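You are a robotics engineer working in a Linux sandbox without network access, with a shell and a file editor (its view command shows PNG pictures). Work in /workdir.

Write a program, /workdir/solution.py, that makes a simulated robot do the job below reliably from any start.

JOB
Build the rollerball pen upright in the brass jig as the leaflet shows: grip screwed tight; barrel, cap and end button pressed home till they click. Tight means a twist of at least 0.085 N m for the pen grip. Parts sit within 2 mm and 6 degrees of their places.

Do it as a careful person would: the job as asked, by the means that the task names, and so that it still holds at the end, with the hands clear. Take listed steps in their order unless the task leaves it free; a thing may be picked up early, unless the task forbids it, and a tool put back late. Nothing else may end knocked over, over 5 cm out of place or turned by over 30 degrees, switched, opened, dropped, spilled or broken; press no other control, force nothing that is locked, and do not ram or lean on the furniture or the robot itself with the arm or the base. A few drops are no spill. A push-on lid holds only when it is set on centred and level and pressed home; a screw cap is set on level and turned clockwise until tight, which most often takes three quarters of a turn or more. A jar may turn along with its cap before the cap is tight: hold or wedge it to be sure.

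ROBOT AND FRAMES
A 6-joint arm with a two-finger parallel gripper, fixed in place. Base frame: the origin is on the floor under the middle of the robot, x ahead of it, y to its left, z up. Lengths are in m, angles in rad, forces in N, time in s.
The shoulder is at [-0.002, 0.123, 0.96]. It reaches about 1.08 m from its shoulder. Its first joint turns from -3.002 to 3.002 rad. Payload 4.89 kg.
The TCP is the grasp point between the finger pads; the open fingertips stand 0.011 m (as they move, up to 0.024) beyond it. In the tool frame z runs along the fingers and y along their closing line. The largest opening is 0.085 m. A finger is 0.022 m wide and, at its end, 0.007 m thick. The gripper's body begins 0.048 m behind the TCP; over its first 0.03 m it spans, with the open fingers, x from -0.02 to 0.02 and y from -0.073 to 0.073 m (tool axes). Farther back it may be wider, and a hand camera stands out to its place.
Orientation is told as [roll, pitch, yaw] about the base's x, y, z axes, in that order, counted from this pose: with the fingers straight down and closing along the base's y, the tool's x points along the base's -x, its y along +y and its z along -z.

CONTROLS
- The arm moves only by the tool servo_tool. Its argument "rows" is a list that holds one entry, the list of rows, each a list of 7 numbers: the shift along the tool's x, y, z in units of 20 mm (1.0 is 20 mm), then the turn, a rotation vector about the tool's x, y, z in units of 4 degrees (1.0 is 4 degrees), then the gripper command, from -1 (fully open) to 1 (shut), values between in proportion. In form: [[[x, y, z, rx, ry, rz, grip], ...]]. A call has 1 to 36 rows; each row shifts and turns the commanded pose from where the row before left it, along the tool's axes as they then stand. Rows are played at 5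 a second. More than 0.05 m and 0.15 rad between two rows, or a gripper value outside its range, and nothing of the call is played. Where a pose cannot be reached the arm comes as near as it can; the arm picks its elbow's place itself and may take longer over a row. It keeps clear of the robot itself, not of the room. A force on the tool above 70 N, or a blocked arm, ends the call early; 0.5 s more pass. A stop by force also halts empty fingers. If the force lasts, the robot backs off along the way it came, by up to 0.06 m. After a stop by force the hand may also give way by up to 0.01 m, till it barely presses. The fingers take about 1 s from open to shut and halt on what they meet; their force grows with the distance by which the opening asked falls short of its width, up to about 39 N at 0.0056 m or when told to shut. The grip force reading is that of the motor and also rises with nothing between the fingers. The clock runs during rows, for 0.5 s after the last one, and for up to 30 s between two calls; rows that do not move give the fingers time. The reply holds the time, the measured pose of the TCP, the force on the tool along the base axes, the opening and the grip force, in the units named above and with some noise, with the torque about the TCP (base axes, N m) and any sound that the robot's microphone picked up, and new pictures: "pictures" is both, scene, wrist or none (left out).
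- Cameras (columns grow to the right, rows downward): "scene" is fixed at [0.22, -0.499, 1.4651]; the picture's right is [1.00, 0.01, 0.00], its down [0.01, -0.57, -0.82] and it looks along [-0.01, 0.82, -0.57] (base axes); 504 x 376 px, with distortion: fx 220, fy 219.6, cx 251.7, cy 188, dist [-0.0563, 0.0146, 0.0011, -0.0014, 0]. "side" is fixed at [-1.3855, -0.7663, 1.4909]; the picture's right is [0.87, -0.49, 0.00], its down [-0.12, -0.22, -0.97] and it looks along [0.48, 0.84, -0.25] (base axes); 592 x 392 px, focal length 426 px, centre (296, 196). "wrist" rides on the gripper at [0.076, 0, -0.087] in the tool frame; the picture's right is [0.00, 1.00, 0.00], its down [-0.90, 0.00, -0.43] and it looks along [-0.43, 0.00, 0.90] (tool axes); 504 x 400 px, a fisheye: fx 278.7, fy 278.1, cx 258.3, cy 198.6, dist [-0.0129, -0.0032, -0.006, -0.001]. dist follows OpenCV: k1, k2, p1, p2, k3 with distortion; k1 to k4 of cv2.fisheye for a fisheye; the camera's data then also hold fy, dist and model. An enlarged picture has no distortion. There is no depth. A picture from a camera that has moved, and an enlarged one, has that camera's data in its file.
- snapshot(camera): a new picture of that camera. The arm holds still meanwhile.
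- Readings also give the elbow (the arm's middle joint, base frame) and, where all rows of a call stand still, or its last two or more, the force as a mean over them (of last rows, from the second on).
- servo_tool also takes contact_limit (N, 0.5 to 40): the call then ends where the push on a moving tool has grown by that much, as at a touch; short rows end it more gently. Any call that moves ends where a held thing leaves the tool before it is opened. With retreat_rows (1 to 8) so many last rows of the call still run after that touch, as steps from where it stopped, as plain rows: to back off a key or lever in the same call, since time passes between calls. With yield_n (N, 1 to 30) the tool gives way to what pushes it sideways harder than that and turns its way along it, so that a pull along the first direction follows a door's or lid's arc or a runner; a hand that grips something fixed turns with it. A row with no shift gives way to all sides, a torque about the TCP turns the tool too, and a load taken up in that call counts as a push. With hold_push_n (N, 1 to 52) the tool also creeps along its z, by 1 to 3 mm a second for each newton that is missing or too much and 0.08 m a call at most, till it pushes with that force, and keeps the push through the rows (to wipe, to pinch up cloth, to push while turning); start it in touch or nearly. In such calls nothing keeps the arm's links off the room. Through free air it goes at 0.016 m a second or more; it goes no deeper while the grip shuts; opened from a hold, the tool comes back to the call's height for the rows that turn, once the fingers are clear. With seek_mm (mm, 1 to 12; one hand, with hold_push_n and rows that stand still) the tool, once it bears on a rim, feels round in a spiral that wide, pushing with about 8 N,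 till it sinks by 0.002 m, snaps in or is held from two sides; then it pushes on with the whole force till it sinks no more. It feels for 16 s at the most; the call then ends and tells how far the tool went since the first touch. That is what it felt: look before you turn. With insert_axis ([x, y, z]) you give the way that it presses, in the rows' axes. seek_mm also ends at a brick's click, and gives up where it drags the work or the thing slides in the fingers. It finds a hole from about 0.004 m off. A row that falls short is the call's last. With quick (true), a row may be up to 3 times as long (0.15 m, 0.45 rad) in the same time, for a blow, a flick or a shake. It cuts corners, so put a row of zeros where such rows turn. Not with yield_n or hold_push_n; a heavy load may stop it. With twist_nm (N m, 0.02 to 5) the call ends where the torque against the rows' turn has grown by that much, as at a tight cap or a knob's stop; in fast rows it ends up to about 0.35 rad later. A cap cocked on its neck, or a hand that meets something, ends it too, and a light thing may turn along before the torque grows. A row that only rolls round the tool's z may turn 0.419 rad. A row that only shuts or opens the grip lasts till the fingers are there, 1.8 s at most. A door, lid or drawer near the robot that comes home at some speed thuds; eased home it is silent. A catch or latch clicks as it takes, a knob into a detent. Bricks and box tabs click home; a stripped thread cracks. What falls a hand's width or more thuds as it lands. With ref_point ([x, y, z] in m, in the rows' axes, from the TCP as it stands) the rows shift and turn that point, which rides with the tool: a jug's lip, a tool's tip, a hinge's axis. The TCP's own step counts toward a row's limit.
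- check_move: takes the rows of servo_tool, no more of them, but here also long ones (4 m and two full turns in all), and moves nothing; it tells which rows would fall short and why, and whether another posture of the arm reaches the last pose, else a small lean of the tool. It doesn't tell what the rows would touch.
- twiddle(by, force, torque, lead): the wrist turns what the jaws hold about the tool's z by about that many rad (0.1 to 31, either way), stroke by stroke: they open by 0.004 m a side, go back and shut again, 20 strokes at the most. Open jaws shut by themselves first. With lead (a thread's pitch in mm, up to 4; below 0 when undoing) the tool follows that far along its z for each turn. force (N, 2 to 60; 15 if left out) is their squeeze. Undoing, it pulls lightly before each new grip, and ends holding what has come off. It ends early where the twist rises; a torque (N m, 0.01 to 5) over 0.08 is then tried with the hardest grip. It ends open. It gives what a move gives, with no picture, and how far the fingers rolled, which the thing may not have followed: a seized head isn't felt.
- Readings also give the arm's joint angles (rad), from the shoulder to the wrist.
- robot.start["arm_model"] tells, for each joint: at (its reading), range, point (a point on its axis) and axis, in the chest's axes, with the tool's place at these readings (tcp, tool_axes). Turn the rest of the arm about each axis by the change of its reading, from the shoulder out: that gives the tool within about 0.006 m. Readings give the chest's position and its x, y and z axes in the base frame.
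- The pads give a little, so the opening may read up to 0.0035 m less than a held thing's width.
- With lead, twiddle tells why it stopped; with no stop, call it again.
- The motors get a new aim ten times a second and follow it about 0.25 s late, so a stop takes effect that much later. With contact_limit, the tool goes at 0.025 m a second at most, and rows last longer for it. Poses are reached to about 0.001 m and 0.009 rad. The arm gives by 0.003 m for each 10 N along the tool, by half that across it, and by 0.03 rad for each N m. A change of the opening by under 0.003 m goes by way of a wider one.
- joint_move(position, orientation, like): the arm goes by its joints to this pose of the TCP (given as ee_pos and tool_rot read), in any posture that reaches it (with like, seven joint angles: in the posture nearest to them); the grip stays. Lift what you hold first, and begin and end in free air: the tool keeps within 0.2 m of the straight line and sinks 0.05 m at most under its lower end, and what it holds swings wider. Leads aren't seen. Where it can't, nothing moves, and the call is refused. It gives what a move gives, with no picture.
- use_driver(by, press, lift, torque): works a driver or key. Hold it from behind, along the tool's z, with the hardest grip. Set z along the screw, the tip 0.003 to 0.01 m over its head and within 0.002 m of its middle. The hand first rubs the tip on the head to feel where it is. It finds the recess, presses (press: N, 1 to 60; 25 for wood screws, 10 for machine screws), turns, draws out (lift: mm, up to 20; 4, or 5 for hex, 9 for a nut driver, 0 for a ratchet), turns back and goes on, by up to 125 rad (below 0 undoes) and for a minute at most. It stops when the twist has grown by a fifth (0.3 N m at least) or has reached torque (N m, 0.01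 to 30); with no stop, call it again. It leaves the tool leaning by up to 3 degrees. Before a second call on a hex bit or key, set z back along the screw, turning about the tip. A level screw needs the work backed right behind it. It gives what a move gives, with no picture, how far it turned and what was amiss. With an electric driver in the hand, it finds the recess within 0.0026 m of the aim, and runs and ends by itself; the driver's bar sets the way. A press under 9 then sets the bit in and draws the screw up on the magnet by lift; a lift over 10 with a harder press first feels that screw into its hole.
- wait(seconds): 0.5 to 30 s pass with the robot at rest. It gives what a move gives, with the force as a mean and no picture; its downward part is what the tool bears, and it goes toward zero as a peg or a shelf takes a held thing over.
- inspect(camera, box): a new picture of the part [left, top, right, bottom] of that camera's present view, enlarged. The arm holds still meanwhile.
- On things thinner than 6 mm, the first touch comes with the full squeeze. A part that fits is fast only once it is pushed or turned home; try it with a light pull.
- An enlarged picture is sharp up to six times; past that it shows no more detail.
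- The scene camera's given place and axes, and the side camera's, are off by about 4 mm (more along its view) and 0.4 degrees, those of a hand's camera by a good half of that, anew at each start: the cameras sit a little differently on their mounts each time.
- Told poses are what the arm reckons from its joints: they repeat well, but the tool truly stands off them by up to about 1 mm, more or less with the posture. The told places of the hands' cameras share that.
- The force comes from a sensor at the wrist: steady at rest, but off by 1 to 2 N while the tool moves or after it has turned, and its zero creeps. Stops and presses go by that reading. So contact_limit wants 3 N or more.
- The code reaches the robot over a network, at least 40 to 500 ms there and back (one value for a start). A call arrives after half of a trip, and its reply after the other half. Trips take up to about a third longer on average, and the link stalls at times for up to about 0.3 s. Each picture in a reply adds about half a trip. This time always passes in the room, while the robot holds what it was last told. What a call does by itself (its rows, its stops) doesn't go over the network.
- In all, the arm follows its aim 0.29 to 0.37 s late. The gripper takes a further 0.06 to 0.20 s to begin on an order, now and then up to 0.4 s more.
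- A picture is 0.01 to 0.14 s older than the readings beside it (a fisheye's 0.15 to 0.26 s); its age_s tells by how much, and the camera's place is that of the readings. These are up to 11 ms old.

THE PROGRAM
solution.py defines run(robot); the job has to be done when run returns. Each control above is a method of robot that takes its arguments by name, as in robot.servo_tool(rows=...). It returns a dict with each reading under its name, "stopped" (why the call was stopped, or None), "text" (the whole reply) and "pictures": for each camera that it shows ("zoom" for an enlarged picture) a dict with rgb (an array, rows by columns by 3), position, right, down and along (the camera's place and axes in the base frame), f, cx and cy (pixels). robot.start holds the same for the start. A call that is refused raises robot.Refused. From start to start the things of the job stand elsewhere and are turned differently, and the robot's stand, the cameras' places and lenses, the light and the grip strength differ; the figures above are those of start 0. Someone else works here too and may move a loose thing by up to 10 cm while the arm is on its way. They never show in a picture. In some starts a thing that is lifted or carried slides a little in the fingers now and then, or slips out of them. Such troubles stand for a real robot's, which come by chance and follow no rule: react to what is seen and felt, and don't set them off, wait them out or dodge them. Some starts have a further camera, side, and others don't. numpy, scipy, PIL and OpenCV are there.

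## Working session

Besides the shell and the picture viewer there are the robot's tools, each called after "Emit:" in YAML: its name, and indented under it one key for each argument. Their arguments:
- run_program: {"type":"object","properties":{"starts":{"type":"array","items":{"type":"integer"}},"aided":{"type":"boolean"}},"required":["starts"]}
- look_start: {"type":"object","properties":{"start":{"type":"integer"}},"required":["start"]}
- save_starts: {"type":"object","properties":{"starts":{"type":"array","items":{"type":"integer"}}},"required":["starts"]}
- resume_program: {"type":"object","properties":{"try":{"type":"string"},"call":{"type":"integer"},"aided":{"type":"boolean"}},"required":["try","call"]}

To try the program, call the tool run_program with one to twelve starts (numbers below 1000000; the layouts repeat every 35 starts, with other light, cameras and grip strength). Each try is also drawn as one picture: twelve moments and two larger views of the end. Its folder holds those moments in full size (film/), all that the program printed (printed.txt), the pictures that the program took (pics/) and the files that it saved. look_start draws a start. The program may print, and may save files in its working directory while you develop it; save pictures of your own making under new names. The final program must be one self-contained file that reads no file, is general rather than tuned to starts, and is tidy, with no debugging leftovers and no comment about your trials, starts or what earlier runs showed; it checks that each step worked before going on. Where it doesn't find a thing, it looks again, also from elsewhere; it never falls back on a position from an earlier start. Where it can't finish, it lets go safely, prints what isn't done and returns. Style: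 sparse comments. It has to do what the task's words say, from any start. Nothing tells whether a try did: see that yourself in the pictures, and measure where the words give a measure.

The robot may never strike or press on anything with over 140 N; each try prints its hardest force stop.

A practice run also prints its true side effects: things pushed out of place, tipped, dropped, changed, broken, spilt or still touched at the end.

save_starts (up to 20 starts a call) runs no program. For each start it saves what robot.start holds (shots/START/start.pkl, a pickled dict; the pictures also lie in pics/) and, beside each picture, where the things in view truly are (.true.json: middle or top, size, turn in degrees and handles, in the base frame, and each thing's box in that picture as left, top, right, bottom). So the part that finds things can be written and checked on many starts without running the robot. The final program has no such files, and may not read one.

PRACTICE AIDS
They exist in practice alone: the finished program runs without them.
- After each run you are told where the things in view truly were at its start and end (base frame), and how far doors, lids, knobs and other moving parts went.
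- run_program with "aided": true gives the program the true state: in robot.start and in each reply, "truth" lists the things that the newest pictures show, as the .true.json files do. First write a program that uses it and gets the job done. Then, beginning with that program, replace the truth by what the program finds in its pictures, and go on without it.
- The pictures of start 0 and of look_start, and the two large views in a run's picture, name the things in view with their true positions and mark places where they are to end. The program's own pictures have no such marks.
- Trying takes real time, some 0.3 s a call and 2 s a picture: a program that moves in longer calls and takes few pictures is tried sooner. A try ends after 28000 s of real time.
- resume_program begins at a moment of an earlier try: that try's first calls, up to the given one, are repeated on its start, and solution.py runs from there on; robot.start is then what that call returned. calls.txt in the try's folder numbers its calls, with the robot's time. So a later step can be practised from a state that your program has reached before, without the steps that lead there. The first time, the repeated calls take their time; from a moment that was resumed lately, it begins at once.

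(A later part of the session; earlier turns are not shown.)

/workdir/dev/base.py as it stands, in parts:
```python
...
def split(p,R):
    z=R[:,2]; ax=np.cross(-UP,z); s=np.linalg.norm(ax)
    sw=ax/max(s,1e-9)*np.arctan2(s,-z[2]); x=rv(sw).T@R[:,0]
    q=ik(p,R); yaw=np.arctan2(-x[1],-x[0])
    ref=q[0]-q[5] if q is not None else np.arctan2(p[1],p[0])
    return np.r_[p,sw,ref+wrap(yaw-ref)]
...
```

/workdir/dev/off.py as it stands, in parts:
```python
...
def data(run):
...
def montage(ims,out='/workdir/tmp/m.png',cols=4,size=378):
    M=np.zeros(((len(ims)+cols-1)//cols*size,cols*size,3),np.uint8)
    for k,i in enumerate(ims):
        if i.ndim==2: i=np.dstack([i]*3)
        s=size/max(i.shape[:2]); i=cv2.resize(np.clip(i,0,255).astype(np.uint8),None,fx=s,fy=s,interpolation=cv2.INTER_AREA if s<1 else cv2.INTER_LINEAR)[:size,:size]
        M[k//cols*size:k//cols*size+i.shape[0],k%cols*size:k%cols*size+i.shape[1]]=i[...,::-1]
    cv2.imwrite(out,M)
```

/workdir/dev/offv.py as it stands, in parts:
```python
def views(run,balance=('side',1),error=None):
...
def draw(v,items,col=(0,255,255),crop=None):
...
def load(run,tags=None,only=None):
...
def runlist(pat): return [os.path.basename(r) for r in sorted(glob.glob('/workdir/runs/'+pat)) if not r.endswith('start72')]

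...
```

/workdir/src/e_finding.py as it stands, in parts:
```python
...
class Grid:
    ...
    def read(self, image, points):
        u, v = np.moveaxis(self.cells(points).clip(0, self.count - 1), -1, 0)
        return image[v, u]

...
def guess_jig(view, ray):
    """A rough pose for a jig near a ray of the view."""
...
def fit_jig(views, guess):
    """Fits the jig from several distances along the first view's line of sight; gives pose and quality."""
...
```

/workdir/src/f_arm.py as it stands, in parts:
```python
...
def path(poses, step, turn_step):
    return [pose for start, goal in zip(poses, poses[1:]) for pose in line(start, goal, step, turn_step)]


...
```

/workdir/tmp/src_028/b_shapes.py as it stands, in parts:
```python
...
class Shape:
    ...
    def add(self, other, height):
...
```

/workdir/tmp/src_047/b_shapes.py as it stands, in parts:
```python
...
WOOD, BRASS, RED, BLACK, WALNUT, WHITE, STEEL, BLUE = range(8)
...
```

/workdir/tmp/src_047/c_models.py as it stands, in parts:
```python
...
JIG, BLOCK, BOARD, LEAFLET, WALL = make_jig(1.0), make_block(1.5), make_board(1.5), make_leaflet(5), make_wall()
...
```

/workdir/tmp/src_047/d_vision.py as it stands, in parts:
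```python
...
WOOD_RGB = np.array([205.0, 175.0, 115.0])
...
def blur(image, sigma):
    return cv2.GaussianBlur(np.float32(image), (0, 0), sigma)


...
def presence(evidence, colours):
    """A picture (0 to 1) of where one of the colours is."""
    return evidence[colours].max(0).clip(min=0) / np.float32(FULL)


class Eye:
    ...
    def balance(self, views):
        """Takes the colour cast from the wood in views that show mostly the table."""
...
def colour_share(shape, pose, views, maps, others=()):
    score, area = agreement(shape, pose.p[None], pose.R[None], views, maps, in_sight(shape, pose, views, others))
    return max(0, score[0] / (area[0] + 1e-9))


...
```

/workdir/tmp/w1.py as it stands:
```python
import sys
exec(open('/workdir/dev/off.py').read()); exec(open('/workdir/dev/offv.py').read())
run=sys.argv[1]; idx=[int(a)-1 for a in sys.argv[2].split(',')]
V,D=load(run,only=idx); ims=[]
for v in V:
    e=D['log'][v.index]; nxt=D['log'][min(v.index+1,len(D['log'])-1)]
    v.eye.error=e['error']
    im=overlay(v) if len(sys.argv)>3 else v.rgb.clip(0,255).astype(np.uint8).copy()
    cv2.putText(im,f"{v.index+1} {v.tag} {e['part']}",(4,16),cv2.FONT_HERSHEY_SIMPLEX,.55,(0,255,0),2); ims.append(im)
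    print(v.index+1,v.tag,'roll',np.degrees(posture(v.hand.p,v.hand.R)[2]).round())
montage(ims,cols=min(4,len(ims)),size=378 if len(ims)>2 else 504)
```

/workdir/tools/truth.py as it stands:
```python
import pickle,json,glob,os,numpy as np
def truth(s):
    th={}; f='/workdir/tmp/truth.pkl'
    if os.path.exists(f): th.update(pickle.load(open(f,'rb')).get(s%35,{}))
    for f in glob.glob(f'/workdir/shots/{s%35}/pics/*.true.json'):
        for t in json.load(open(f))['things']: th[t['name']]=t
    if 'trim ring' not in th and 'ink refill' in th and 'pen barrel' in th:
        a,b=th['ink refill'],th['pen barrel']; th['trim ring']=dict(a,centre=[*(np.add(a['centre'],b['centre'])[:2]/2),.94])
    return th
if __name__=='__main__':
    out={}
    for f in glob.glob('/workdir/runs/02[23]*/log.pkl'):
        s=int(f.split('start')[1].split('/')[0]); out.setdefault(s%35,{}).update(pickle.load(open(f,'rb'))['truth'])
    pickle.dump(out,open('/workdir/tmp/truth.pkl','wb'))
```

```bash
cd /workdir; export OMP_NUM_THREADS=1 OPENBLAS_NUM_THREADS=1; python3 tmp/w1.py 050_start271 1,2,3,4,5,6,7,8; cat dev/off.py dev/offv.py
```

```text
1 find_jig roll -21.0
2 find_jig roll -21.0
3 confirm_jig roll 62.0
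4 confirm_jig roll 51.0
5 confirm_jig roll -68.0
6 confirm_jig roll 25.0
7 find_jig roll -21.0
8 find_jig roll -21.0
# offline helpers
import sys,os,glob,pickle,time; sys.path.insert(0,'/workdir/tools')
for f in sorted(glob.glob('/workdir/src/*.py')): exec(compile(open(f).read(),f,'exec'))
from truth import truth
np.set_printoptions(precision=2,suppress=True,linewidth=160)
def data(run):
    d=f'/workdir/runs/{run}/'
    D=pickle.load(open(d+'log.pkl','rb')) if os.path.exists(d+'log.pkl') else dict(truth={})
    if os.path.exists(d+'views.pkl'):
        D['log']=[]
        with open(d+'views.pkl','rb') as f:
            while f.peek(1): D['log'].append(pickle.load(f))
        D.update(cp=D['log'][0]['cp'],cR=D['log'][0]['cR'])
    return D
STARTS=[35,36,37,39,42,47,55,57,59,61,63,65]
def alltruth(s,D):
    T=truth(s); T.update(D['truth']); return T
def montage(ims,out='/workdir/tmp/m.png',cols=4,size=378):
    M=np.zeros(((len(ims)+cols-1)//cols*size,cols*size,3),np.uint8)
    for k,i in enumerate(ims):
        if i.ndim==2: i=np.dstack([i]*3)
        s=size/max(i.shape[:2]); i=cv2.resize(np.clip(i,0,255).astype(np.uint8),None,fx=s,fy=s,interpolation=cv2.INTER_AREA if s<1 else cv2.INTER_LINEAR)[:size,:size]
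        M[k//cols*size:k//cols*size+i.shape[0],k%cols*size:k%cols*size+i.shape[1]]=i[...,::-1]
    cv2.imwrite(out,M)
def views(run,balance=('side',1),error=None):
    D=data(run); e=D['log'][0]; w=D['wrist']
    eye=Eye(w,Pose()); eye.mount=Pose(D['cp'],D['cR'])
    if error is not None: eye.error=np.array(error)*1e-3
    V=[]
    for e in D['log']:
        if e['pic'].get('model')=='fisheye': continue
        v=View(e['pic'],Pose(e['p'],e['R']),e['w'],eye); v.tag=e['tag']; V.append(v)
    if balance:
        eye.balance([v for v in V if v.tag==balance[0]][balance[1]])
        for v in V: v.classify()
    return V
def draw(v,items,col=(0,255,255),crop=None):
    im=v.rgb.copy(); k=1.0; o=np.zeros(2)
    if crop is not None:
        c=v.project(crop[0]); h=crop[1]*v.scale(crop[0]); k=200/h; o=c-h
        im=cv2.warpAffine(im,np.array([[k,0,-o[0]*k],[0,k,-o[1]*k]]),(400,400))
    for sh,pose in items:
        P=sh.outline(pose.local(v.camera.p))[0]
        for u in (v.project(pose(P))-o)*k:
            if abs(u).max()<2000: cv2.circle(im,(int(u[0]*16),int(u[1]*16)),10,col,-1,cv2.LINE_AA,4)
    return im
SH={p.name:p.shape for p in PARTS}; SH.update(jig=JIG,leaflet=LEAFLET,board=BOARD,block=BLOCK)
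def load(run,tags=None,only=None):
    D=data(run); eye=Eye(D['log'][0]['pic'],Pose()); eye.mount=Pose(D['cp'],D['cR']); eye.error=D['log'][-1]['error']; eye.gain=D['log'][-1]['gain']; V=[]
    for i,e in enumerate(D['log']):
        if tags and e['tag'] not in tags: continue
        if only is not None and i not in only: continue
        v=View(e['pic'],Pose(e['p'],e['R']),e['w'],eye); v.tag=e['tag']; v.index=i; v.part=e.get('part'); v.truth={t['name']:t for t in e['truth'] or []}
        v.things={n:Pose(*p) for n,p in e['things'].items()}
        if e['held']: v.things[e['held'][0]]=v.hand@Pose(*e['held'][1:])
        V.append(v)
    return V,D
def overlay(v,things=None,crop=None): return draw(v,[(SH[n],p) for n,p in (things or v.things).items()],crop=crop)
TN={'barrel':'pen barrel','refill':'ink refill','trim ring':'trim ring','grip':'pen grip','cap':'pen cap','clip':'pocket clip','end button':'end button'}
def bench(V,fix):
    b=Bench.__new__(Bench); b.eye=V[0].eye; b.jig=fix['jig']; b.fixtures={JIG:fix['jig'],LEAFLET:fix['leaflet'],WALL:fix['leaflet']}
    if 'board' in fix: b.fixtures[BOARD]=fix['board']
    if 'block' in fix: b.fixtures[BLOCK]=fix['block']
    b.loose={}; b.built={}; b.held=None; b.missed=[]
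    return b
def perr(part,pose,t):
    "error of the bounding box middle against truth (mm), tilt found, tilt true"
    if pose is None or t is None: return None
    c=pose((part.shape.corners.min(0)+part.shape.corners.max(0))/2)
    return ((c-t['centre'])*1e3).round(1), round(np.degrees(np.arccos(pose.axis[2].clip(-1,1)))), t['tilt']
from multiprocessing import Pool
cv2.setNumThreads(1)
def fixtures(run): return {n:Pose(*p) for n,p in pickle.load(open('/workdir/tmp/fix2.pkl','rb'))[run].items()}
def runtruth(run,D):
    T=truth(int(run.split('start')[1])); T.update(D['truth']); return T
def runlist(pat): return [os.path.basename(r) for r in sorted(glob.glob('/workdir/runs/'+pat)) if not r.endswith('start72')]

BYNAME={p.name:p for p in PARTS}
class FakeArm: pass
def job_at(v,e):
    "a Job in the state logged with a view"
    j=Job.__new__(Job); j.eye=v.eye; th={n:Pose(*p) for n,p in e['things'].items()}; j.jig=th['jig']
    j.fixtures={JIG:th['jig'],LEAFLET:th['leaflet'],WALL:th['leaflet'],BOARD:th['board'],BLOCK:th['block']}
    j.built={BYNAME[n]:th[n] for n in e['built']}; j.loose={p:th[p.name] for p in PARTS if p.name in th and p not in j.built}
    j.held=BYNAME[e['held'][0]] if e['held'] else None; j.grasp=Pose(*e['held'][1:]) if e['held'] else None
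    j.arm=FakeArm(); j.arm.pose=j.arm.aim=v.hand; j.arm.opening=v.opening; j.detours=collections.Counter(); j.missed=[]
    return j
def groups(V,D):
    "consecutive views with the same tag"
    out=[]
    for v in V:
        if out and out[-1][-1].tag==v.tag and out[-1][-1].index==v.index-1 and D['log'][v.index]['part']==D['log'][v.index-1]['part'] and (v.tag!='measure_grasp' or np.allclose(v.hand.p,out[-1][-1].hand.p,atol=5e-4)): out[-1].append(v)
        else: out.append([v])
    return out
def done_runs(*pats): return [r for pat in pats for r in runlist(pat) if os.path.exists(f'/workdir/runs/{r}/log.pkl')]
```

View /workdir/tmp/m.png

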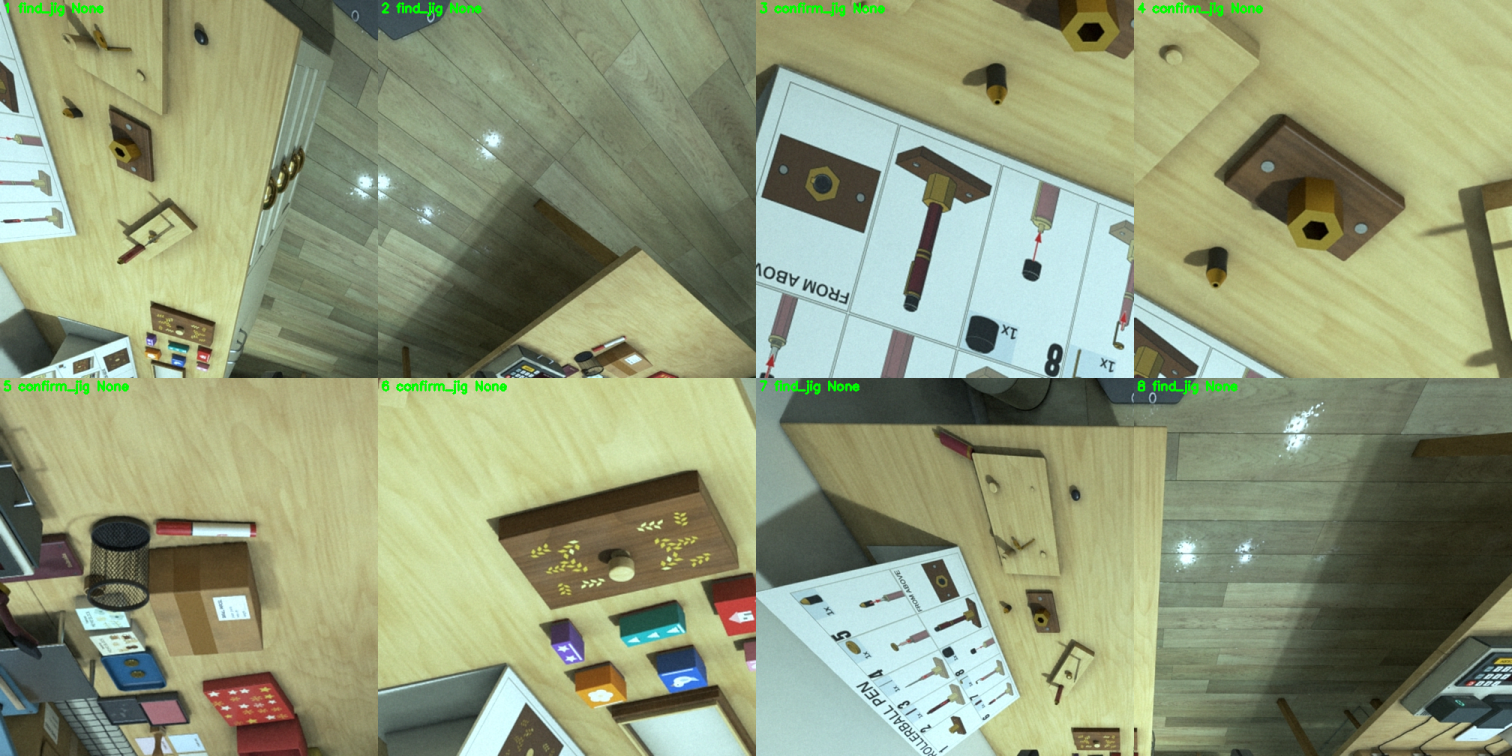

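```bash
cd /workdir; cat src/d_vision.py
```

```text
# ---------------------------------------------------------------- seeing

WOOD_RGB = np.array([205.0, 175.0, 115.0])
ACCOUNTS_FOR = {WHITE: range(8), BRASS: [BRASS], RED: [RED], BLACK: [BLACK, BLUE], WALNUT: [RED]}
ROUNDS = (1.0, 0.7, 0.5, 0.35, 0.25, 0.15)
SCANT = 15                    # so few points of an outline tell little
FULL, LOG_STEP = 100, 1e-4    # evidence and log brightness are stored as whole numbers


def blur(image, sigma):
    return cv2.GaussianBlur(np.float32(image), (0, 0), sigma)


def resample(image, pixels):
    return cv2.remap(image, pixels, None, cv2.INTER_LINEAR, borderMode=cv2.BORDER_REPLICATE)


def presence(evidence, colours):
    """A picture (0 to 1) of where one of the colours is."""
    return evidence[colours].max(0).clip(min=0) / np.float32(FULL)


class Eye:
    """The wrist camera: its told mount, the error of that mount, and its colour cast."""

    def __init__(self, picture, hand):
        self.centre, self.focal = np.array([picture["cx"], picture["cy"]]), picture["f"]
        self.size = np.array(picture["rgb"].shape[1::-1])
        self.mount = hand.inverse() @ camera_pose(picture)
        self.error = np.zeros(6)
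        self.gain = np.ones(3)

    def box(self, hand, point, radius):
        """The part of the fisheye picture that shows a ball about the point."""
        q = (hand @ self.mount).local(point)
        middle = self.centre + self.focal * np.arctan2(np.hypot(q[0], q[1]), q[2]) * unit(q[:2])
        half = np.clip(self.focal * radius / np.linalg.norm(q), self.size[0] / 12, self.size[1] / 2)
        middle = middle.clip(half, self.size - half)
        return [*(middle - half), *(middle + half)]

    def balance(self, views):
        """Takes the colour cast from the wood in views that show mostly the table."""
        pixels = np.concatenate([blur(view.rgb, 0.8)[::3, ::3].reshape(-1, 3) for view in views]) + 1
        gains = WOOD_RGB / WOOD_RGB[1] * pixels[:, 1:2] / pixels
        wood = np.all(np.abs(np.log(gains)) < [0.13, 1, 0.2], 1) & (pixels[:, 0] > 90) & (pixels[:, 0] < 248)
        if wood.mean() > 0.02:
            self.gain = np.median(gains[wood & (pixels[:, 0] >= np.percentile(pixels[wood, 0], 40))], 0)
        for view in views:
            view.classify()


def camera_pose(picture):
    u, _, v = np.linalg.svd(np.c_[picture["right"], picture["down"], picture["along"]])
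    return Pose(picture["position"], u @ v)


class View:
    """An enlarged picture, with the evidence that each pixel gives for or against each colour."""

    def __init__(self, picture, hand, opening, eye):
        self.hand, self.opening, self.eye = hand, opening, eye
        self.mount = hand.inverse() @ camera_pose(picture)
        self.focal, self.centre = picture["f"], np.array([picture["cx"], picture["cy"]])
        self.rgb = picture["rgb"]
        self.size = np.array(self.rgb.shape[1::-1])
        self.classify()

    def classify(self):
        raw = blur(self.rgb, 0.8)
        balanced = raw * np.float32(self.eye.gain)
        restored, burnt = balanced.copy(), (raw > 250) & (raw[..., 2:] < 0.85 * raw[..., 1:2])
        for k in (1, 0):    # a warm colour that is burnt out is taken to be at least as warm as wood
            like_wood = restored[..., k + 1] * WOOD_RGB[k] / WOOD_RGB[k + 1]
            restored[..., k] = np.maximum(restored[..., k], like_wood * burnt[..., k])
        exposure = 210 / max(np.percentile(restored[::4, ::4, 0], 85), 60.0)
        self.logs = np.uint16(np.log(balanced * exposure + 10).clip(max=6.5) / LOG_STEP)
        r, g, b = cv2.split(np.float32(np.log(restored * exposure + 10)))
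        light, red, yellow = r - np.log(220), r - g, g - b
        margins = np.empty((8, *r.shape), np.float32)
        margins[BRASS] = (yellow - 0.8 * red - 0.40) / 0.08
        crimson = np.interp(red - yellow, (-0.17, -0.08, 0.1, 0.22), (-1, 0.3, 0.4, 1))
        margins[RED] = np.minimum(crimson, (red - 0.23) / 0.06)
        margins[WALNUT] = np.minimum((red - 0.55 * yellow - 0.06) / 0.04, (0.16 - red + yellow) / 0.08)
        grey = np.minimum((-0.1 - light).clip(min=0) / 0.3, (0.26 - red - yellow) / 0.1)
        dark = np.min([(-1.0 - light) / 0.25, (0.29 - red) / 0.06, (0.56 - yellow) / 0.08], 0)
        margins[BLACK] = np.maximum(dark, grey)
        margins[WHITE] = np.minimum((light + 0.7) / 0.1, (0.34 - red - yellow) / 0.1)
        margins[BLUE] = np.minimum((-0.04 - red - yellow) / 0.15, np.minimum(b - 4.2, -0.3 - light) / 0.2)
        margins[WOOD] = -np.max(margins[[BRASS, RED, WALNUT, BLACK, WHITE]], 0)
        shade = cv2.morphologyEx(light, cv2.MORPH_BLACKHAT, np.ones((81, 81), np.uint8))
        dull = np.maximum((shade - 0.12) / 0.1, margins[WHITE])
        margins[STEEL] = np.min([dull, -margins[BRASS], -margins[WALNUT], (0.16 - red + yellow) / 0.08], 0)
        glare = (raw[..., :2].min(2) > 248) | ((light > -0.15) & (red + yellow < 0.2))
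        mirroring = glare | (light < -1.6)
        margins[BRASS][mirroring] = margins[BRASS][mirroring].clip(min=0)
        self.evidence = np.int8(margins.clip(-1, 1) * FULL)

    @property
    def camera(self):
        return self.hand @ Pose(self.mount.p + self.eye.error[:3], turn(self.eye.error[3:]) @ self.mount.R)

    def project(self, points):
        q = self.camera.local(points)
        return q[..., :2] / q[..., 2:].clip(min=0.01) * self.focal + self.centre

    def ray(self, pixel):
        return unit(self.camera.R @ np.r_[(pixel - self.centre) / self.focal, 1])

    def holds(self, pixels, border=0):
        return np.all((pixels >= border) & (pixels <= self.size - 1 - border), -1)

    def scale(self, point):
        """Pixels to a metre at the point."""
        return self.focal / max(0.05, self.camera.local(point)[2])

    def sample(self, maps, colours, pixels):
        u, v = np.moveaxis(pixels.round().clip(0, self.size - 1).astype(int), -1, 0)
        return maps[colours, v, u] / FULL * self.holds(pixels)

    def hidden(self, points, others):
        mask = np.zeros(len(points), bool)
        for shape, pose in [(hand_shape(self.opening), self.hand), *others]:
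            mask |= shape.hides(pose.local(self.camera.p), pose.local(points))
        return mask

    def silhouette(self, solids, margin):
        """The pixels that convex solids cover, widened by so many pixels."""
        mask = np.zeros(self.size[::-1], np.uint8)
        for corners in solids:
            if self.camera.local(corners)[:, 2].min() > 0.02:
                hull = cv2.convexHull(self.project(corners).round().astype(np.int32))
                cv2.fillConvexPoly(mask, hull, 1)
                cv2.polylines(mask, [hull], True, 1, 2 * int(margin) + 1)
        return mask > 0

    def unexplained(self, others):
        """The evidence, without what the fingers and the other known things account for."""
        maps = self.evidence.copy()
        pieces = [(pose(corners), colour) for shape, pose in [(hand_shape(self.opening), self.hand), *others]
                  for corners, _, colour in shape.pieces]
        for colour, layers in ACCOUNTS_FOR.items():
            mask = self.silhouette([corners for corners, own in pieces if own == colour], 2)
            for layer in layers:
                own = maps[layer][mask]
                maps[layer][mask] = ((own - 0.4 * FULL) / 0.6).clip(min=-FULL) if colour == WALNUT else own.clip(max=0)
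        return maps

    def flat(self, image, points):
        """The image at a raster of points, and which of them it shows."""
        pixels = self.project(points).astype(np.float32)
        return resample(image, pixels), self.holds(pixels, 3)

    def edge_offsets(self, pixels, normals, colours, width):
        """For each outline point: how far along its normal the likeliest edge lies, and its weight."""
        steps = np.arange(-int(2.5 * width) - 4, int(2.5 * width) + 5)
        lines = (pixels[:, None] + steps[:, None] * normals[:, None]).astype(np.float32)
        along = (normals[:, None, ::-1] * [1.5, -1.5]).astype(np.float32)
        profile = np.mean([resample(self.logs, lines + k * along) for k in (-1, 0, 1)], 0) * LOG_STEP
        change = profile[:, 2:] - profile[:, :-2]
        grey = change.mean(2)
        strength = (grey ** 2 + 6 * np.sum((change - grey[..., None]) ** 2, 2))[:, 1:-1]
        slope = np.linalg.norm(np.exp(profile[:, 2:]) - np.exp(profile[:, :-2]), axis=2)
        a, b, c = slope[:, :-2], slope[:, 1:-1], slope[:, 2:]
        offsets = steps[2:-2] + (0.5 * (a - c) / np.minimum(a - 2 * b + c, -1e-6)).clip(-0.5, 0.5)
        inside = self.sample(self.evidence, colours[:, None], lines[:, :-4])
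        faint = np.where(np.isin(colours, (WOOD, STEEL)), 0.05, 0.12)[:, None]
        weights = (b > a) * (b >= c) * strength / (strength + faint ** 2) * (0.6 + 0.4 * inside)
        weights = weights * np.exp(-0.5 * (offsets / width) ** 2) * ((colours != WOOD)[:, None] | (grey[:, 1:-1] < 0))
        best = np.arange(len(pixels)), weights.argmax(1)
        return offsets[best], weights[best]


def agreement(shape, places, turns, views, maps, shown=itertools.repeat(1)):
    """For many poses: the area on which the views show the shape's colours, less the area on which they don't."""
    points = shape.skin[:, :3] @ turns.transpose(0, 2, 1) + places[:, None]
    score, area = np.zeros(len(places)), np.zeros(len(places))
    for view, evidence, mask in zip(views, maps, shown):
        if view.holds(view.project(places), -np.abs(shape.skin[:, :3]).max() * view.scale(places[0])).any():
            sight = np.einsum("hi,hij->hj", unit(view.camera.p - places), turns)
            pixels = view.project(points)
            facing = (sight @ shape.skin[:, 3:6].T).clip(min=0) * (shape.skin[:, 6] * mask) * view.holds(pixels)
            score += np.sum(facing * view.sample(evidence, shape.skin[:, 7].astype(int), pixels), 1)
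            area += facing.sum(1)
    return score, area


def in_sight(shape, pose, views, others):
    """For each view: which points of the skin are not covered."""
    points = pose(shape.skin[:, :3] + 0.6 * MM * shape.skin[:, 3:6])
    return [~view.hidden(points, [(shape, pose), *others]) for view in views]


def colour_share(shape, pose, views, maps, others=()):
    score, area = agreement(shape, pose.p[None], pose.R[None], views, maps, in_sight(shape, pose, views, others))
    return max(0, score[0] / (area[0] + 1e-9))


def spill(shape, pose, views, maps, colours):
    """How much of these colours lies just outside the shape's outline."""
    solids, bands = [pose(piece[0]) for piece in shape.pieces], [np.zeros(1)]
    for view, evidence in zip(views, maps):
        inner, outer = (view.silhouette(solids, 1 + margin * view.scale(pose.p)) for margin in (0.6 * MM, 3 * MM))
        bands.append(presence(evidence[:, outer & ~inner], colours))
    return np.mean(np.concatenate(bands) > 0.6)


def climb(shape, pose, views, maps, spread, others=(), axes=np.eye(3), count=120):
    """Improves the colour agreement by random steps within the spread (3 shifts, 3 turns, along the axes)."""
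    chance = np.random.default_rng(0)
    middle = shape.skin[:, :3].mean(0)
    for index, size in enumerate(ROUNDS):
        if index % 3 == 0:
            shown = in_sight(shape, pose, views, others)
        steps = chance.normal(size=(count, 6)) * spread * size * (chance.random((count, 6)) < 0.6)
        steps[0] = 0
        turns = Rotation.from_rotvec(steps[:, 3:] @ axes.T).as_matrix() @ pose.R
        places = pose(middle) + steps[:, :3] @ axes.T - turns @ middle
        score = agreement(shape, places, turns, views, maps, shown)[0]
        pose = Pose(places[score.argmax()], turns[score.argmax()])
    return pose, score.max()


def refine(shape, pose, views, spread, others=(), reach=1.5 * MM, axes=np.eye(3), prior=None, pivot=(0, 0, 0),
           calibrate=False):
    """Fits the shape's outline to the edges in the views; gives the pose and the share of the outline found.

    The unknowns are the pose (within its spread), the error of the camera's mount and a widening of the outline.
    """
    prior, eye = prior or pose, views[0].eye
    spread = np.r_[spread, np.repeat([2 * MM, 0.004], 3) * calibrate, 0.15 * MM] + 1e-7
    support = 0.0
    for index, size in enumerate((1, 1, 0.7, 0.5, 0.35, 0.25, 0.15, 0, 0)):
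        if index % 3 == 0:
            outlines = []
            for view in views:
                outline = shape.outline(pose.local(view.camera.p))
                seen = view.holds(view.project(pose(outline[0])), 3)
                seen[seen] = ~view.hidden(pose(outline[0][seen]), others)
                if seen.sum() > 5:
                    outlines.append((view, *(a[seen] for a in outline)))
            if not outlines:
                return pose, 0.0
        off = np.r_[(pose(pivot) - prior(pivot)) @ axes, turn_vector(pose.R @ prior.R.T) @ axes,
                    eye.error * calibrate, 0]
        matrix, vector, found = np.diag(spread ** -2), -off / spread ** 2, []
        for view, points, across, colours in outlines:
            points, camera = pose(points), view.camera
            pixels = view.project(points)
            normals = unit(view.project(points + 1e-4 * across @ pose.R.T) - pixels)
            scale = view.scale(points.mean(0))
            width = max(1.3, scale * max(0.25 * MM, reach * size))
            offsets, weights = view.edge_offsets(pixels, normals, colours, width)
            q = camera.local(points)
            pull = np.c_[normals, -np.sum(normals * q[:, :2], 1) / q[:, 2]] * view.focal / q[:, 2:] @ camera.R.T
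            rows = np.c_[pull @ axes, np.cross(points - pose(pivot), pull) @ axes,
                         -pull @ view.hand.R, -np.cross(points - camera.p, pull) @ view.hand.R, np.full(len(q), scale)]
            trust = weights * min(1, 60 / len(points)) / width ** 2
            matrix, vector = matrix + rows.T @ (rows * trust[:, None]), vector + rows.T @ (trust * offsets)
            found.append(weights)
        step = np.linalg.solve(matrix, vector)
        R = turn(axes @ step[3:6]) @ pose.R
        pose = Pose(pose(pivot) + axes @ step[:3] - R @ pivot, R)
        eye.error = eye.error + step[6:12] * calibrate
        support = np.concatenate(found).sum() / (sum(map(len, found)) + SCANT)
    return pose, support
```

```bash
cd /workdir; export OMP_NUM_THREADS=1 OPENBLAS_NUM_THREADS=1; cat > tmp/j1.py <<'E'
exec(open('/workdir/dev/off.py').read()); exec(open('/workdir/dev/offv.py').read())
run='050_start271'
D=data(run)
print([(i+1,e['tag'][:4],e['gain'].round(2)) for i,e in enumerate(D['log'][:14])])
V,D=load(run,only=[3]); v=V[0]; v.eye.error=np.zeros(6)
v.eye.balance([v]); print(v.eye.gain)
T=v.truth; print({k:t['centre'] for k,t in T.items() if 'jig' in k})
ray=v.ray(np.array(v.rgb.shape[1::-1])/2)
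g=guess_jig(v,ray); print('guess',g.p,np.degrees(g.yaw))
j,q=fit_jig([v],g); print(j.p,np.degrees(j.yaw),q)
print(colour_share(JIG,j,[v],[v.evidence]))
ims=[draw(v,[(JIG,g)]),draw(v,[(JIG,j)])]
for c in (BRASS,WALNUT,WOOD,BLACK): ims.append(presence(v.evidence,[c])*255.)
montage(ims,cols=3,size=400)
E
python3 tmp/j1.py
```

```text
[(1, 'find', array([1., 1., 1.])), (2, 'find', array([1., 1., 1.])), (3, 'conf', array([1., 1., 1.])), (4, 'conf', array([1.13, 1.  , 0.98])), (5, 'conf', array([1.11, 1.  , 0.96])), (6, 'conf', array([1.12, 1.  , 0.91])), (7, 'find', array([1.  , 1.  , 0.95])), (8, 'find', array([1.  , 1.  , 0.95])), (9, 'conf', array([1.  , 1.  , 0.95])), (10, 'conf', array([1.03, 1.  , 0.93])), (11, 'conf', array([1.03, 1.  , 0.93])), (12, 'conf', array([1.13, 1.  , 0.95])), (13, 'find', array([1.13, 1.  , 0.95])), (14, 'find', array([1.13, 1.  , 0.95]))]
[1.11 1.   0.96]
{}
guess [0.63 0.28 0.89] 45.69139721525092
[0.63 0.29 0.89] 45.080899856298515 0.0
0
```

View /workdir/tmp/m.png

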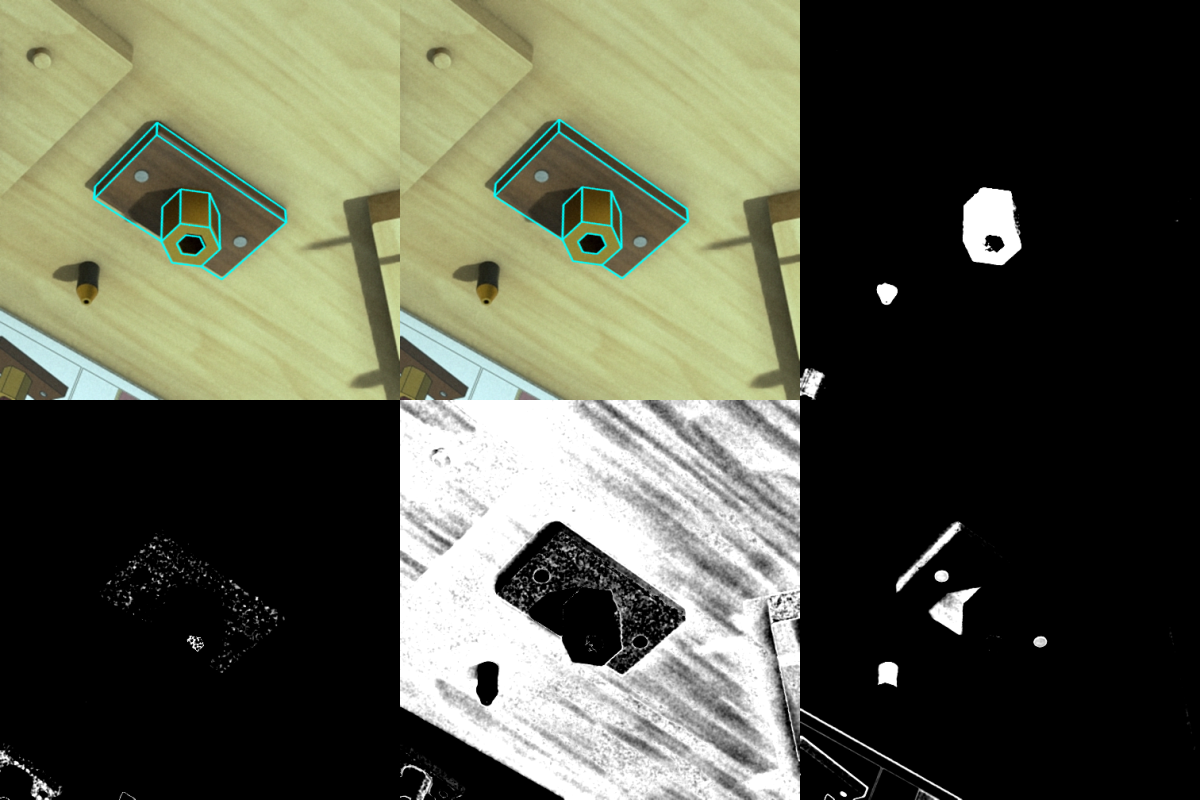

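```bash
cd /workdir; export OMP_NUM_THREADS=1 OPENBLAS_NUM_THREADS=1; ls shots | wc -l; ls runs | wc -l; cat > tmp/j2.py <<'E'
exec(open('/workdir/dev/off.py').read()); exec(open('/workdir/dev/offv.py').read())
out=[]; seen=set()
for run in runlist('0[2-5]*'):
    s=run.split('start')[1]
    f=f'/workdir/runs/{run}/views.pkl'
    if s in seen or not os.path.exists(f): continue
    es=[]
    with open(f,'rb') as h:
        while h.peek(1) and len(es)<16: es.append(pickle.load(h))
    c=[e for e in es if e['tag']=='calibrate'] or ([es[3]] if s=='271' else [])
    if not c: continue
    seen.add(s)
    px=np.concatenate([blur(e['pic']['rgb'],.8)[::3,::3].reshape(-1,3) for e in c])+1
    g=np.log(WOOD_RGB/WOOD_RGB[1]*px[:,1:2]/px)
    w=np.all(abs(g)<[.35,1,.35],1)&(px[:,0]>90)&(px[:,0]<248)
    m=np.median(g[w&(px[:,0]>=np.percentile(px[w,0],40))],0)
    out.append((m[0],m[2],s,np.log(es[-1]['gain'])[[0,2]].round(2)))
out.sort()
A=np.array([o[:2] for o in out]); print(len(A),A.mean(0),A.std(0),A.min(0),A.max(0))
for o in out[:5]+out[-8:]: print(np.round(o[:2],3),o[2:])
out.sort(key=lambda o:o[1]); print()
for o in out[:5]+out[-5:]: print(np.round(o[:2],3),o[2:])
E
python3 tmp/j2.py
```

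```text
35
151
66 [ 0.01 -0.02] [0.04 0.04] [-0.08 -0.13] [0.2  0.08]
[-0.08 -0.01] ('204', array([-0.06,  0.  ]))
[-0.08  0.  ] ('146', array([-0.05,  0.01]))
[-0.06 -0.01] ('203', array([-0.04, -0.  ]))
[-0.06  0.09] ('145', array([-0.1 ,  0.06]))
[-0.05  0.07] ('253', array([-0.05,  0.07]))
[ 0.06 -0.05] ('211', array([ 0.06, -0.05]))
[ 0.06 -0.04] ('243', array([ 0.06, -0.04]))
[ 0.06 -0.03] ('250', array([ 0.06, -0.03]))
[ 0.06 -0.09] ('154', array([-0.1 , -0.21]))
[ 0.07 -0.09] ('222', array([ 0.07, -0.09]))
[ 0.07 -0.13] ('149', array([-0.14, -0.28]))
[ 0.1  -0.06] ('251', array([ 0.1 , -0.06]))
[ 0.2  -0.07] ('271', array([ 0.13, -0.05]))

[ 0.07 -0.13] ('149', array([-0.14, -0.28]))
[ 0.03 -0.1 ] ('142', array([-0.1 , -0.18]))
[ 0.03 -0.1 ] ('255', array([ 0.03, -0.1 ]))
[ 0.04 -0.09] ('155', array([ 0.04, -0.1 ]))
[ 0.03 -0.09] ('238', array([ 0.03, -0.09]))
[-0.03  0.06] ('259', array([-0.02,  0.05]))
[-0.03  0.06] ('153', array([-0.03,  0.06]))
[-0.04  0.07] ('214', array([-0.04,  0.06]))
[-0.05  0.07] ('253', array([-0.05,  0.07]))
[-0.06  0.09] ('145', array([-0.1 ,  0.06]))
```

```bash
cd /workdir; grep -n "" runs/050_start267/say.txt | sed -n 1,140p | cut -c1-190
```

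```text
1:[9 11s v5]  find_jig
2:[21 40s v11]  calibrate
3:[45 103s v23]  examine barrel [677.4 508.  905.5] -> ['refill']
4:[49 112s v25]  examine barrel [768.1 586.6 905.5] -> ['barrel']
5:[53 124s v27]  examine trim ring [722.8 547.3 937.5] -> ['trim ring']
6:[57 134s v29]  examine grip [738.3 417.6 906.3] -> ['end button']
7:[61 143s v31]  examine cap [874.8 377.1 908.3] -> ['cap']
8:[65 153s v33]  examine grip [729.3 228.6 906.3] -> ['clip']
9:[69 162s v35]  examine grip [675.3 353.1 906.3] -> ['grip']
10:[69 162s v35]  search_everywhere
11:[75 175s v35]     descend met 3 [0.0, 0.2, 0.9]
12:[75 175s v35]  press_on 3 -0.3
13:[83 191s v38] survey jig [768.2 357.2 899.2] -134.9 cal [-1.1  0.4  2.9  3.   0.2  2.9] 
14:      refill err [ 0.4 -0.7 -0.5] tilt 0/0 
15:      barrel err [ 1.2 -0.  -0.6] tilt 0/0 
16:      trim ring err [ 0.7 -0.5 -0.9] tilt 0/0 
17:      end button err [ 0.8 -0.3 -1.3] tilt 0/0 
18:      cap err [ 0.9 -0.5 -1. ] tilt 0/0 
19:      clip err [ 1.6 -1.  -1.3] tilt 87/87 
20:      grip err [ 0.9 -0.7 -1.2] tilt 0/0
21:[83 191s v38] == barrel
22:[83 191s v38]  plan direct 0.87 lean 18 -> 18 open 22.2
23:[86 199s v39]   fit approach q 0.56 moved [ 0.8  0.  -0. ] turn [-0.1  0.2 -0.2] err [ 2.  -0.  -0.8] tilt 0/0
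24:[86 199s v39]  SLIDE RAISED [ 0.7  0.1 11.9]
25:[89 206s v39]  picked w 13.9 miss [0.4 0.3 0.1]
26:[93 211s v41]   fit fit_grasp q 0.37 moved [-0.6 -0.2  0. ] turn [ 0.7  0.3 -0.1] err [ 1.9  0.1 11.8] tilt 1/1
27:[93 211s v41]   fit fit_grasp q 0.6 moved [ -1.5  -0.3 -11.1] turn [ 1.  -0.3 -0.3] err [ 1.  -0.   0.7] tilt 1/1
28:[93 211s v41]   fit fit_grasp q 0.69 moved [-0.3 -0.1  0.4] turn [ 0.  -0.1 -0.1] err [ 0.6 -0.1  1.1] tilt 1/1
29:[94 211s v42]   pen off [-0.5 -0.1]
30:[99 224s v42]    descend 25.6 3.5 free foot [-0.3 -0.6 48.2] F [0.1, 0.2, -0.4]
31:[103 232s v42]     descend 8.7 6.6 free foot [-0.7 -0.1 43. ] F [0.1, 0.0, 4.9]
32:[103 232s v42]  feel_in True
33:[104 237s v42]       * servo_tool heard: snap stopped in row 17:  [0.5, 0.4, 1.1]
34:[104 237s v42]     descend 39.1 22 met foot [ 0.8  0.7 19.5] F [0.5, 0.4, 1.1]
35:[111 248s v44]    fit see_on_pen q 0.58 moved [-0.3 -0.2  0.8] turn [ 0.  -0.2 -0.2] err [ 0.9 -0.   0. ] tilt 0/0
36:[111 248s v44]  on pen 0.8 yaw -0.2
37:[111 248s v44] == refill
38:[111 248s v44]  plan direct 0.9 lean 9 -> 9 open 14.3
39:[114 255s v45]   fit approach q 1.03 moved [ 0.8  0.6 -0. ] turn [-0.  0.  0.] err [ 1.2 -0.2 -0.3] tilt 0/0
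40:[114 255s v45]  SLIDE RAISED [-2.  -1.2 12.4]
41:[119 265s v45]  picked w 6.1 miss [0.4 0.4 0.5]
42:[123 271s v47]   fit fit_grasp q 0.18 moved [-0.5  0.9 -0.1] turn [ 0.7  0.4 -0. ] err [-1.1 -0.5 11.4] tilt 1/2
43:[123 271s v47]   fit fit_grasp q 0.36 moved [  1.7   1.4 -12. ] turn [1.9 0.2 0. ] err [ 1.1  0.  -0.5] tilt 2/2
44:[123 271s v47]   fit fit_grasp q 0.41 moved [ 0.5  0.1 -0.7] turn [-0.   0.2  0. ] err [ 1.6  0.1 -1.2] tilt 2/2
45:[124 271s v48]   pen off [-0.7 -0. ]
46:[127 280s v48]    descend 22.2 3.5 free foot [ -0.6  -0.2 113.3] F [-0.2, -0.4, 0.0]
47:[128 284s v48]     descend 8.3 3.5 free foot [ -0.4  -0.2 105.3] F [-0.1, 0.1, 0.3]
48:[128 284s v48]  feel_in True
49:[130 293s v48]     descend 92.2 4.5 free foot [ 0.5 -0.7 15.7] F [-0.2, 0.2, 2.4]
50:[138 306s v50]    fit see_on_pen q 0.88 moved [-0.1  0.3  0.1] turn [-0.1 -0.1  0. ] err [ 1.1 -0.6 -0.1] tilt 0/0
51:[138 306s v50]  on pen 0.1 yaw 0.0
52:[138 306s v50] == trim ring
53:[138 306s v50]  plan direct 0.68 lean 0 -> 0 open 24.4
54:[141 312s v51]   fit approach q 0.86 moved [0.4 0.3 0. ] turn [ 0.1 -0.2  0. ] err [ 1.2 -0.3 -0.7] tilt 0/0
55:[141 312s v51]  SLIDE RAISED [0.4 0.3 3.5]
56:[145 324s v51]  pick RAISED Trouble('the fingers missed the trim ring')
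57:[148 329s v51]  empty_hand
58:[153 338s v53]   examine trim ring [723.2 546.7 937.3] -> ['trim ring']
59:[153 338s v53]   search_everywhere
60:[153 338s v53]  find_again trim ring err [ 1.2 -0.6 -0.6] tilt 1/0
61:[153 338s v53]  plan direct 0.59 lean 0 -> -1 open 24.4
62:[156 347s v54]   fit approach q 0.84 moved [ 0.1 -0.6  0. ] turn [-0.2 -0.3  0. ] err [ 1.3 -1.2 -0.6] tilt 1/0
63:[156 347s v54]  SLIDE RAISED [ 0.1 -0.1  2.4]
64:[161 356s v54]  picked w 17.7 miss [ 0.6 -0.1 -0.2]
65:[164 362s v55]   fit fit_grasp q 0.76 moved [-1.6 -1.  -0.8] turn [-0.1  0.2 -0. ] err [ 0.9 -0.4  1.4] tilt 1/2
66:[164 362s v55]   fit fit_grasp q 0.8 moved [-0.8 -0.6 -2.3] turn [ 0.5 -0.6 -0. ] err [ 1.7 -0.  -0.1] tilt 1/2
67:[164 362s v55]   fit fit_grasp q 0.79 moved [ 0.1  0.  -0.2] turn [ 0.3 -0.2  0. ] err [ 1.8 -0.  -0.3] tilt 1/2
68:[165 362s v56]   pen off [-0.2 -0.2]
69:[167 369s v56]    descend 50.0 3.5 free foot [  0.2  -0.1 112.8] F [-0.2, 0.2, 0.4]
70:[171 377s v56]     descend 7.8 3.5 free foot [ -0.1   0.1 105.4] F [0.0, -0.4, 0.1]
71:[171 377s v56]  feel_in True
72:[172 380s v56]     descend 8.2 4.5 met foot [ -0.5   0.2 101.9] F [0.1, 0.0, 0.6]
73:[179 393s v58]    fit see_on_pen q 0.79 moved [ 0.1 -0.2  1.1] turn [-0.6  0.7  0. ] err [ 1.3 -0.1  0.3] tilt 1/0
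74:[179 393s v58]  on pen 1.1 yaw 0.0
75:[179 393s v58] == grip
76:[179 393s v58]  plan direct 0.65 lean 0 -> 0 open 20.7
77:[182 398s v59]   fit approach q 0.33 moved [0.1 0.3 0. ] turn [-0.2  0.  -0. ] err [ 1.  -0.4 -0.7] tilt 0/0
78:[182 398s v59]  SLIDE RAISED [0.1 0.1 6. ]
79:[187 409s v59]  picked w 13.6 miss [-0.4 -0.   0.1]
80:[190 415s v60]   fit fit_grasp q 0.37 moved [-2.2 -1.1 -1. ] turn [ 0.2 -0.8 -0. ] err [-1.3 -0.8  4.4] tilt 1/0
81:[190 415s v60]   fit fit_grasp q 0.53 moved [-0.4 -0.8 -4.1] turn [0.1 0.2 0. ] err [ 0.6 -0.5  1.3] tilt 0/0
82:[190 415s v60]   fit fit_grasp q 0.54 moved [ 0.2  0.  -0.4] turn [-0.1  0.1  0. ] err [ 0.8 -0.4  0.9] tilt 0/0
83:[191 415s v61]   pen off [-0.3 -0.1]
84:[194 424s v61]    descend 50.6 3.5 free foot [ -0.7  -0.3 114.5] F [-0.7, -0.1, 1.7]
85:[198 431s v61]     descend 9.0 3.5 met foot [ -0.6   0.  112.2] F [-0.3, -0.2, 0.2]
86:[201 436s v61]     descend 9.6 3.5 met foot [  0.   -0.3 112.2] F [0.0, 0.2, 0.8]
87:[206 444s v61]     descend 10.1 3.5 met foot [ -0.3   0.1 112.2] F [-0.1, -0.2, 0.6]
88:[210 451s v61]     descend 9.6 3.5 met foot [ -1.   -0.8 112.1] F [0.3, 0.3, 0.7]
89:[215 458s v61]     descend 9.8 3.5 met foot [ -0.2  -0.1 114.2] F [-0.7, 0.0, 0.3]
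90:[219 465s v61]     descend 11.7 3.5 met foot [ -1.8  -0.3 112.6] F [0.4, 0.1, 0.6]
91:[222 470s v61]     descend 10.3 3.5 met foot [ -1.1   0.2 114.6] F [0.0, -0.2, 0.5]
92:[225 475s v61]     descend 12.3 3.5 met foot [ -0.7  -0.9 115.1] F [-0.3, 0.2, 0.5]
93:[229 482s v61]     descend 12.2 3.5 met foot [ -0.1   0.3 114.8] F [-0.2, -0.2, 0.5]
94:[233 488s v61]     descend 12.1 3.5 met foot [ -1.9  -0.7 112.9] F [0.0, 0.1, 0.2]
95:[236 493s v61]     descend 10.3 3.5 met foot [ -1.6  -1.1 114.8] F [0.1, 0.2, -0.3]
96:[241 502s v61]     descend 12.2 3.5 met foot [ -1.8  -0.5 112.6] F [0.1, -0.1, 0.5]
97:[242 503s v61]  feel_in False
98:[246 509s v62]   fit fit_grasp q 0.46 moved [1.8 0.9 0.5] turn [-0.2  0.5  0. ] err [ 0.3 -0.4  0.3] tilt 0/0
99:[246 509s v62]   fit fit_grasp q 0.53 moved [1.7 0.9 0.7] turn [-0.3  0.5 -0. ] err [ 0.2 -0.4  0.5] tilt 0/0
100:[246 509s v62]   fit fit_grasp q 0.53 moved [ 0.1  0.  -0.1] turn [-0.  0. -0.] err [ 0.3 -0.4  0.4] tilt 0/0
101:[247 509s v63]   pen off [0.1 0.4]
102:[252 522s v63]    descend 49.9 3.5 free foot [ -0.4   0.2 114.6] F [-0.3, 0.1, -0.3]
103:[256 529s v63]     descend 9.8 3.5 met foot [ -0.2   0.4 108.9] F [0.0, 0.0, 0.5]
104:[261 538s v63]     descend 6.0 3.5 met foot [  0.2  -0.2 108.9] F [0.1, -0.3, 0.6]
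105:[264 543s v63]     descend 6.3 3.5 met foot [  0.3   0.4 108.7] F [-0.1, 0.0, 0.9]
106:[264 543s v63]  feel_in True
107:[265 545s v63]     descend 8.7 4.5 met foot [  0.2   0.4 109.8] F [-0.1, -0.1, 0.7]
108:[265 545s v63]  push_home RAISED short
109:[269 551s v64]   fit fit_grasp q 0.52 moved [-0.4 -0.8 -0.2] turn [-0.1  0.2  0. ] err [ 0.7 -1.   1. ] tilt 0/0
110:[269 551s v64]   fit fit_grasp q 0.53 moved [-0.2 -0.8 -0.6] turn [-0.2  0.4  0. ] err [ 0.9 -1.   0.6] tilt 0/0
111:[269 551s v64]   fit fit_grasp q 0.54 moved [ 0. -0. -0.] turn [-0.1  0.   0. ] err [ 0.9 -1.   0.6] tilt 0/0
112:[270 551s v65]   pen off [-0.3 -0.2]
113:[272 559s v65]    descend 50.4 3.5 free foot [ -1.1  -0.  113.9] F [0.0, -0.2, 0.1]
114:[274 563s v65]     descend 8.8 3.5 met foot [ -0.4  -0.4 110.1] F [-0.1, -0.4, 0.3]
115:[279 571s v65]     descend 7.6 3.5 met foot [ -0.2   0.  109.9] F [0.0, 0.3, 1.0]
116:[282 577s v65]     descend 7.3 3.5 met foot [ -0.8   0.1 109.9] F [0.1, -0.2, 0.5]
117:[286 584s v65]     descend 7.5 3.5 met foot [ -0.4   0.4 110.1] F [0.0, 0.2, 0.8]
118:[289 589s v65]     descend 7.5 3.5 met foot [  0.   -0.2 110.1] F [0.3, 0.1, 0.9]
119:[292 594s v65]     descend 7.6 3.5 met foot [ -0.8  -0.5 109.9] F [0.1, -0.2, 0.8]
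120:[297 602s v65]     descend 7.1 3.5 met foot [ -1.   -0.3 110. ] F [0.5, 0.3, 0.3]
121:[302 610s v65]     descend 7.1 3.5 met foot [ -0.2  -0.8 111.6] F [0.0, -0.3, 0.3]
122:[307 618s v65]     descend 9.7 3.5 met foot [ -1.2   0.3 112.5] F [0.6, -0.6, 0.4]
123:[311 625s v65]     descend 9.6 3.5 met foot [ -0.3   0.5 112.2] F [0.1, -0.4, 0.5]
124:[314 630s v65]     descend 9.6 3.5 met foot [  0.3  -0.2 112.2] F [-0.3, -0.1, 0.5]
125:[319 639s v65]     descend 9.9 3.5 met foot [ -1.  -0. 112.] F [0.7, -0.3, 0.4]
126:[320 640s v65]  feel_in False
127:[323 652s v65]      descend 34.3 3.5 met foot [-136.1 -104.1   18.1] F [-0.1, 0.3, 0.6]
128:[326 657s v65]   put_down
129:[328 660s v65]  empty_hand
130:[333 669s v67]   examine grip [632.1 253.  917.3] -> ['grip']
131:[333 669s v67]   search_everywhere
132:[333 669s v67]  find_again grip err [ 1.5 -0.2 -0.5] tilt 0/0
133:[333 669s v67]  plan direct 0.99 lean 0 -> 0 open 21.7
134:[336 676s v68]   fit approach q 0.4 moved [ 0.1 -0.  -0. ] turn [-0.1  0.2  0. ] err [ 1.6 -0.2 -0.8] tilt 0/0
135:[336 676s v68]  SLIDE RAISED [1.5 0.4 3.9]
136:[339 683s v68]  picked w 13.6 miss [ 0.1 -0.1 -0.3]
137:[343 690s v69]   fit fit_grasp q 0.13 moved [-0.1 -0.6 -0.1] turn [-0.  -0.2 -0. ] err [2.2 0.2 2.8] tilt 0/0
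138:[343 690s v69]   fit fit_grasp q 0.61 moved [-1.9 -1.7 -2.9] turn [0.4 0.1 0. ] err [ 0.4 -0.9 -0. ] tilt 0/0
139:[343 690s v69]   fit fit_grasp q 0.61 moved [ 0. -0. -0.] turn [0. 0. 0.] err [ 0.4 -0.9 -0. ] tilt 0/0
140:[344 690s v70]   pen off [-0.5 -0.2]
```

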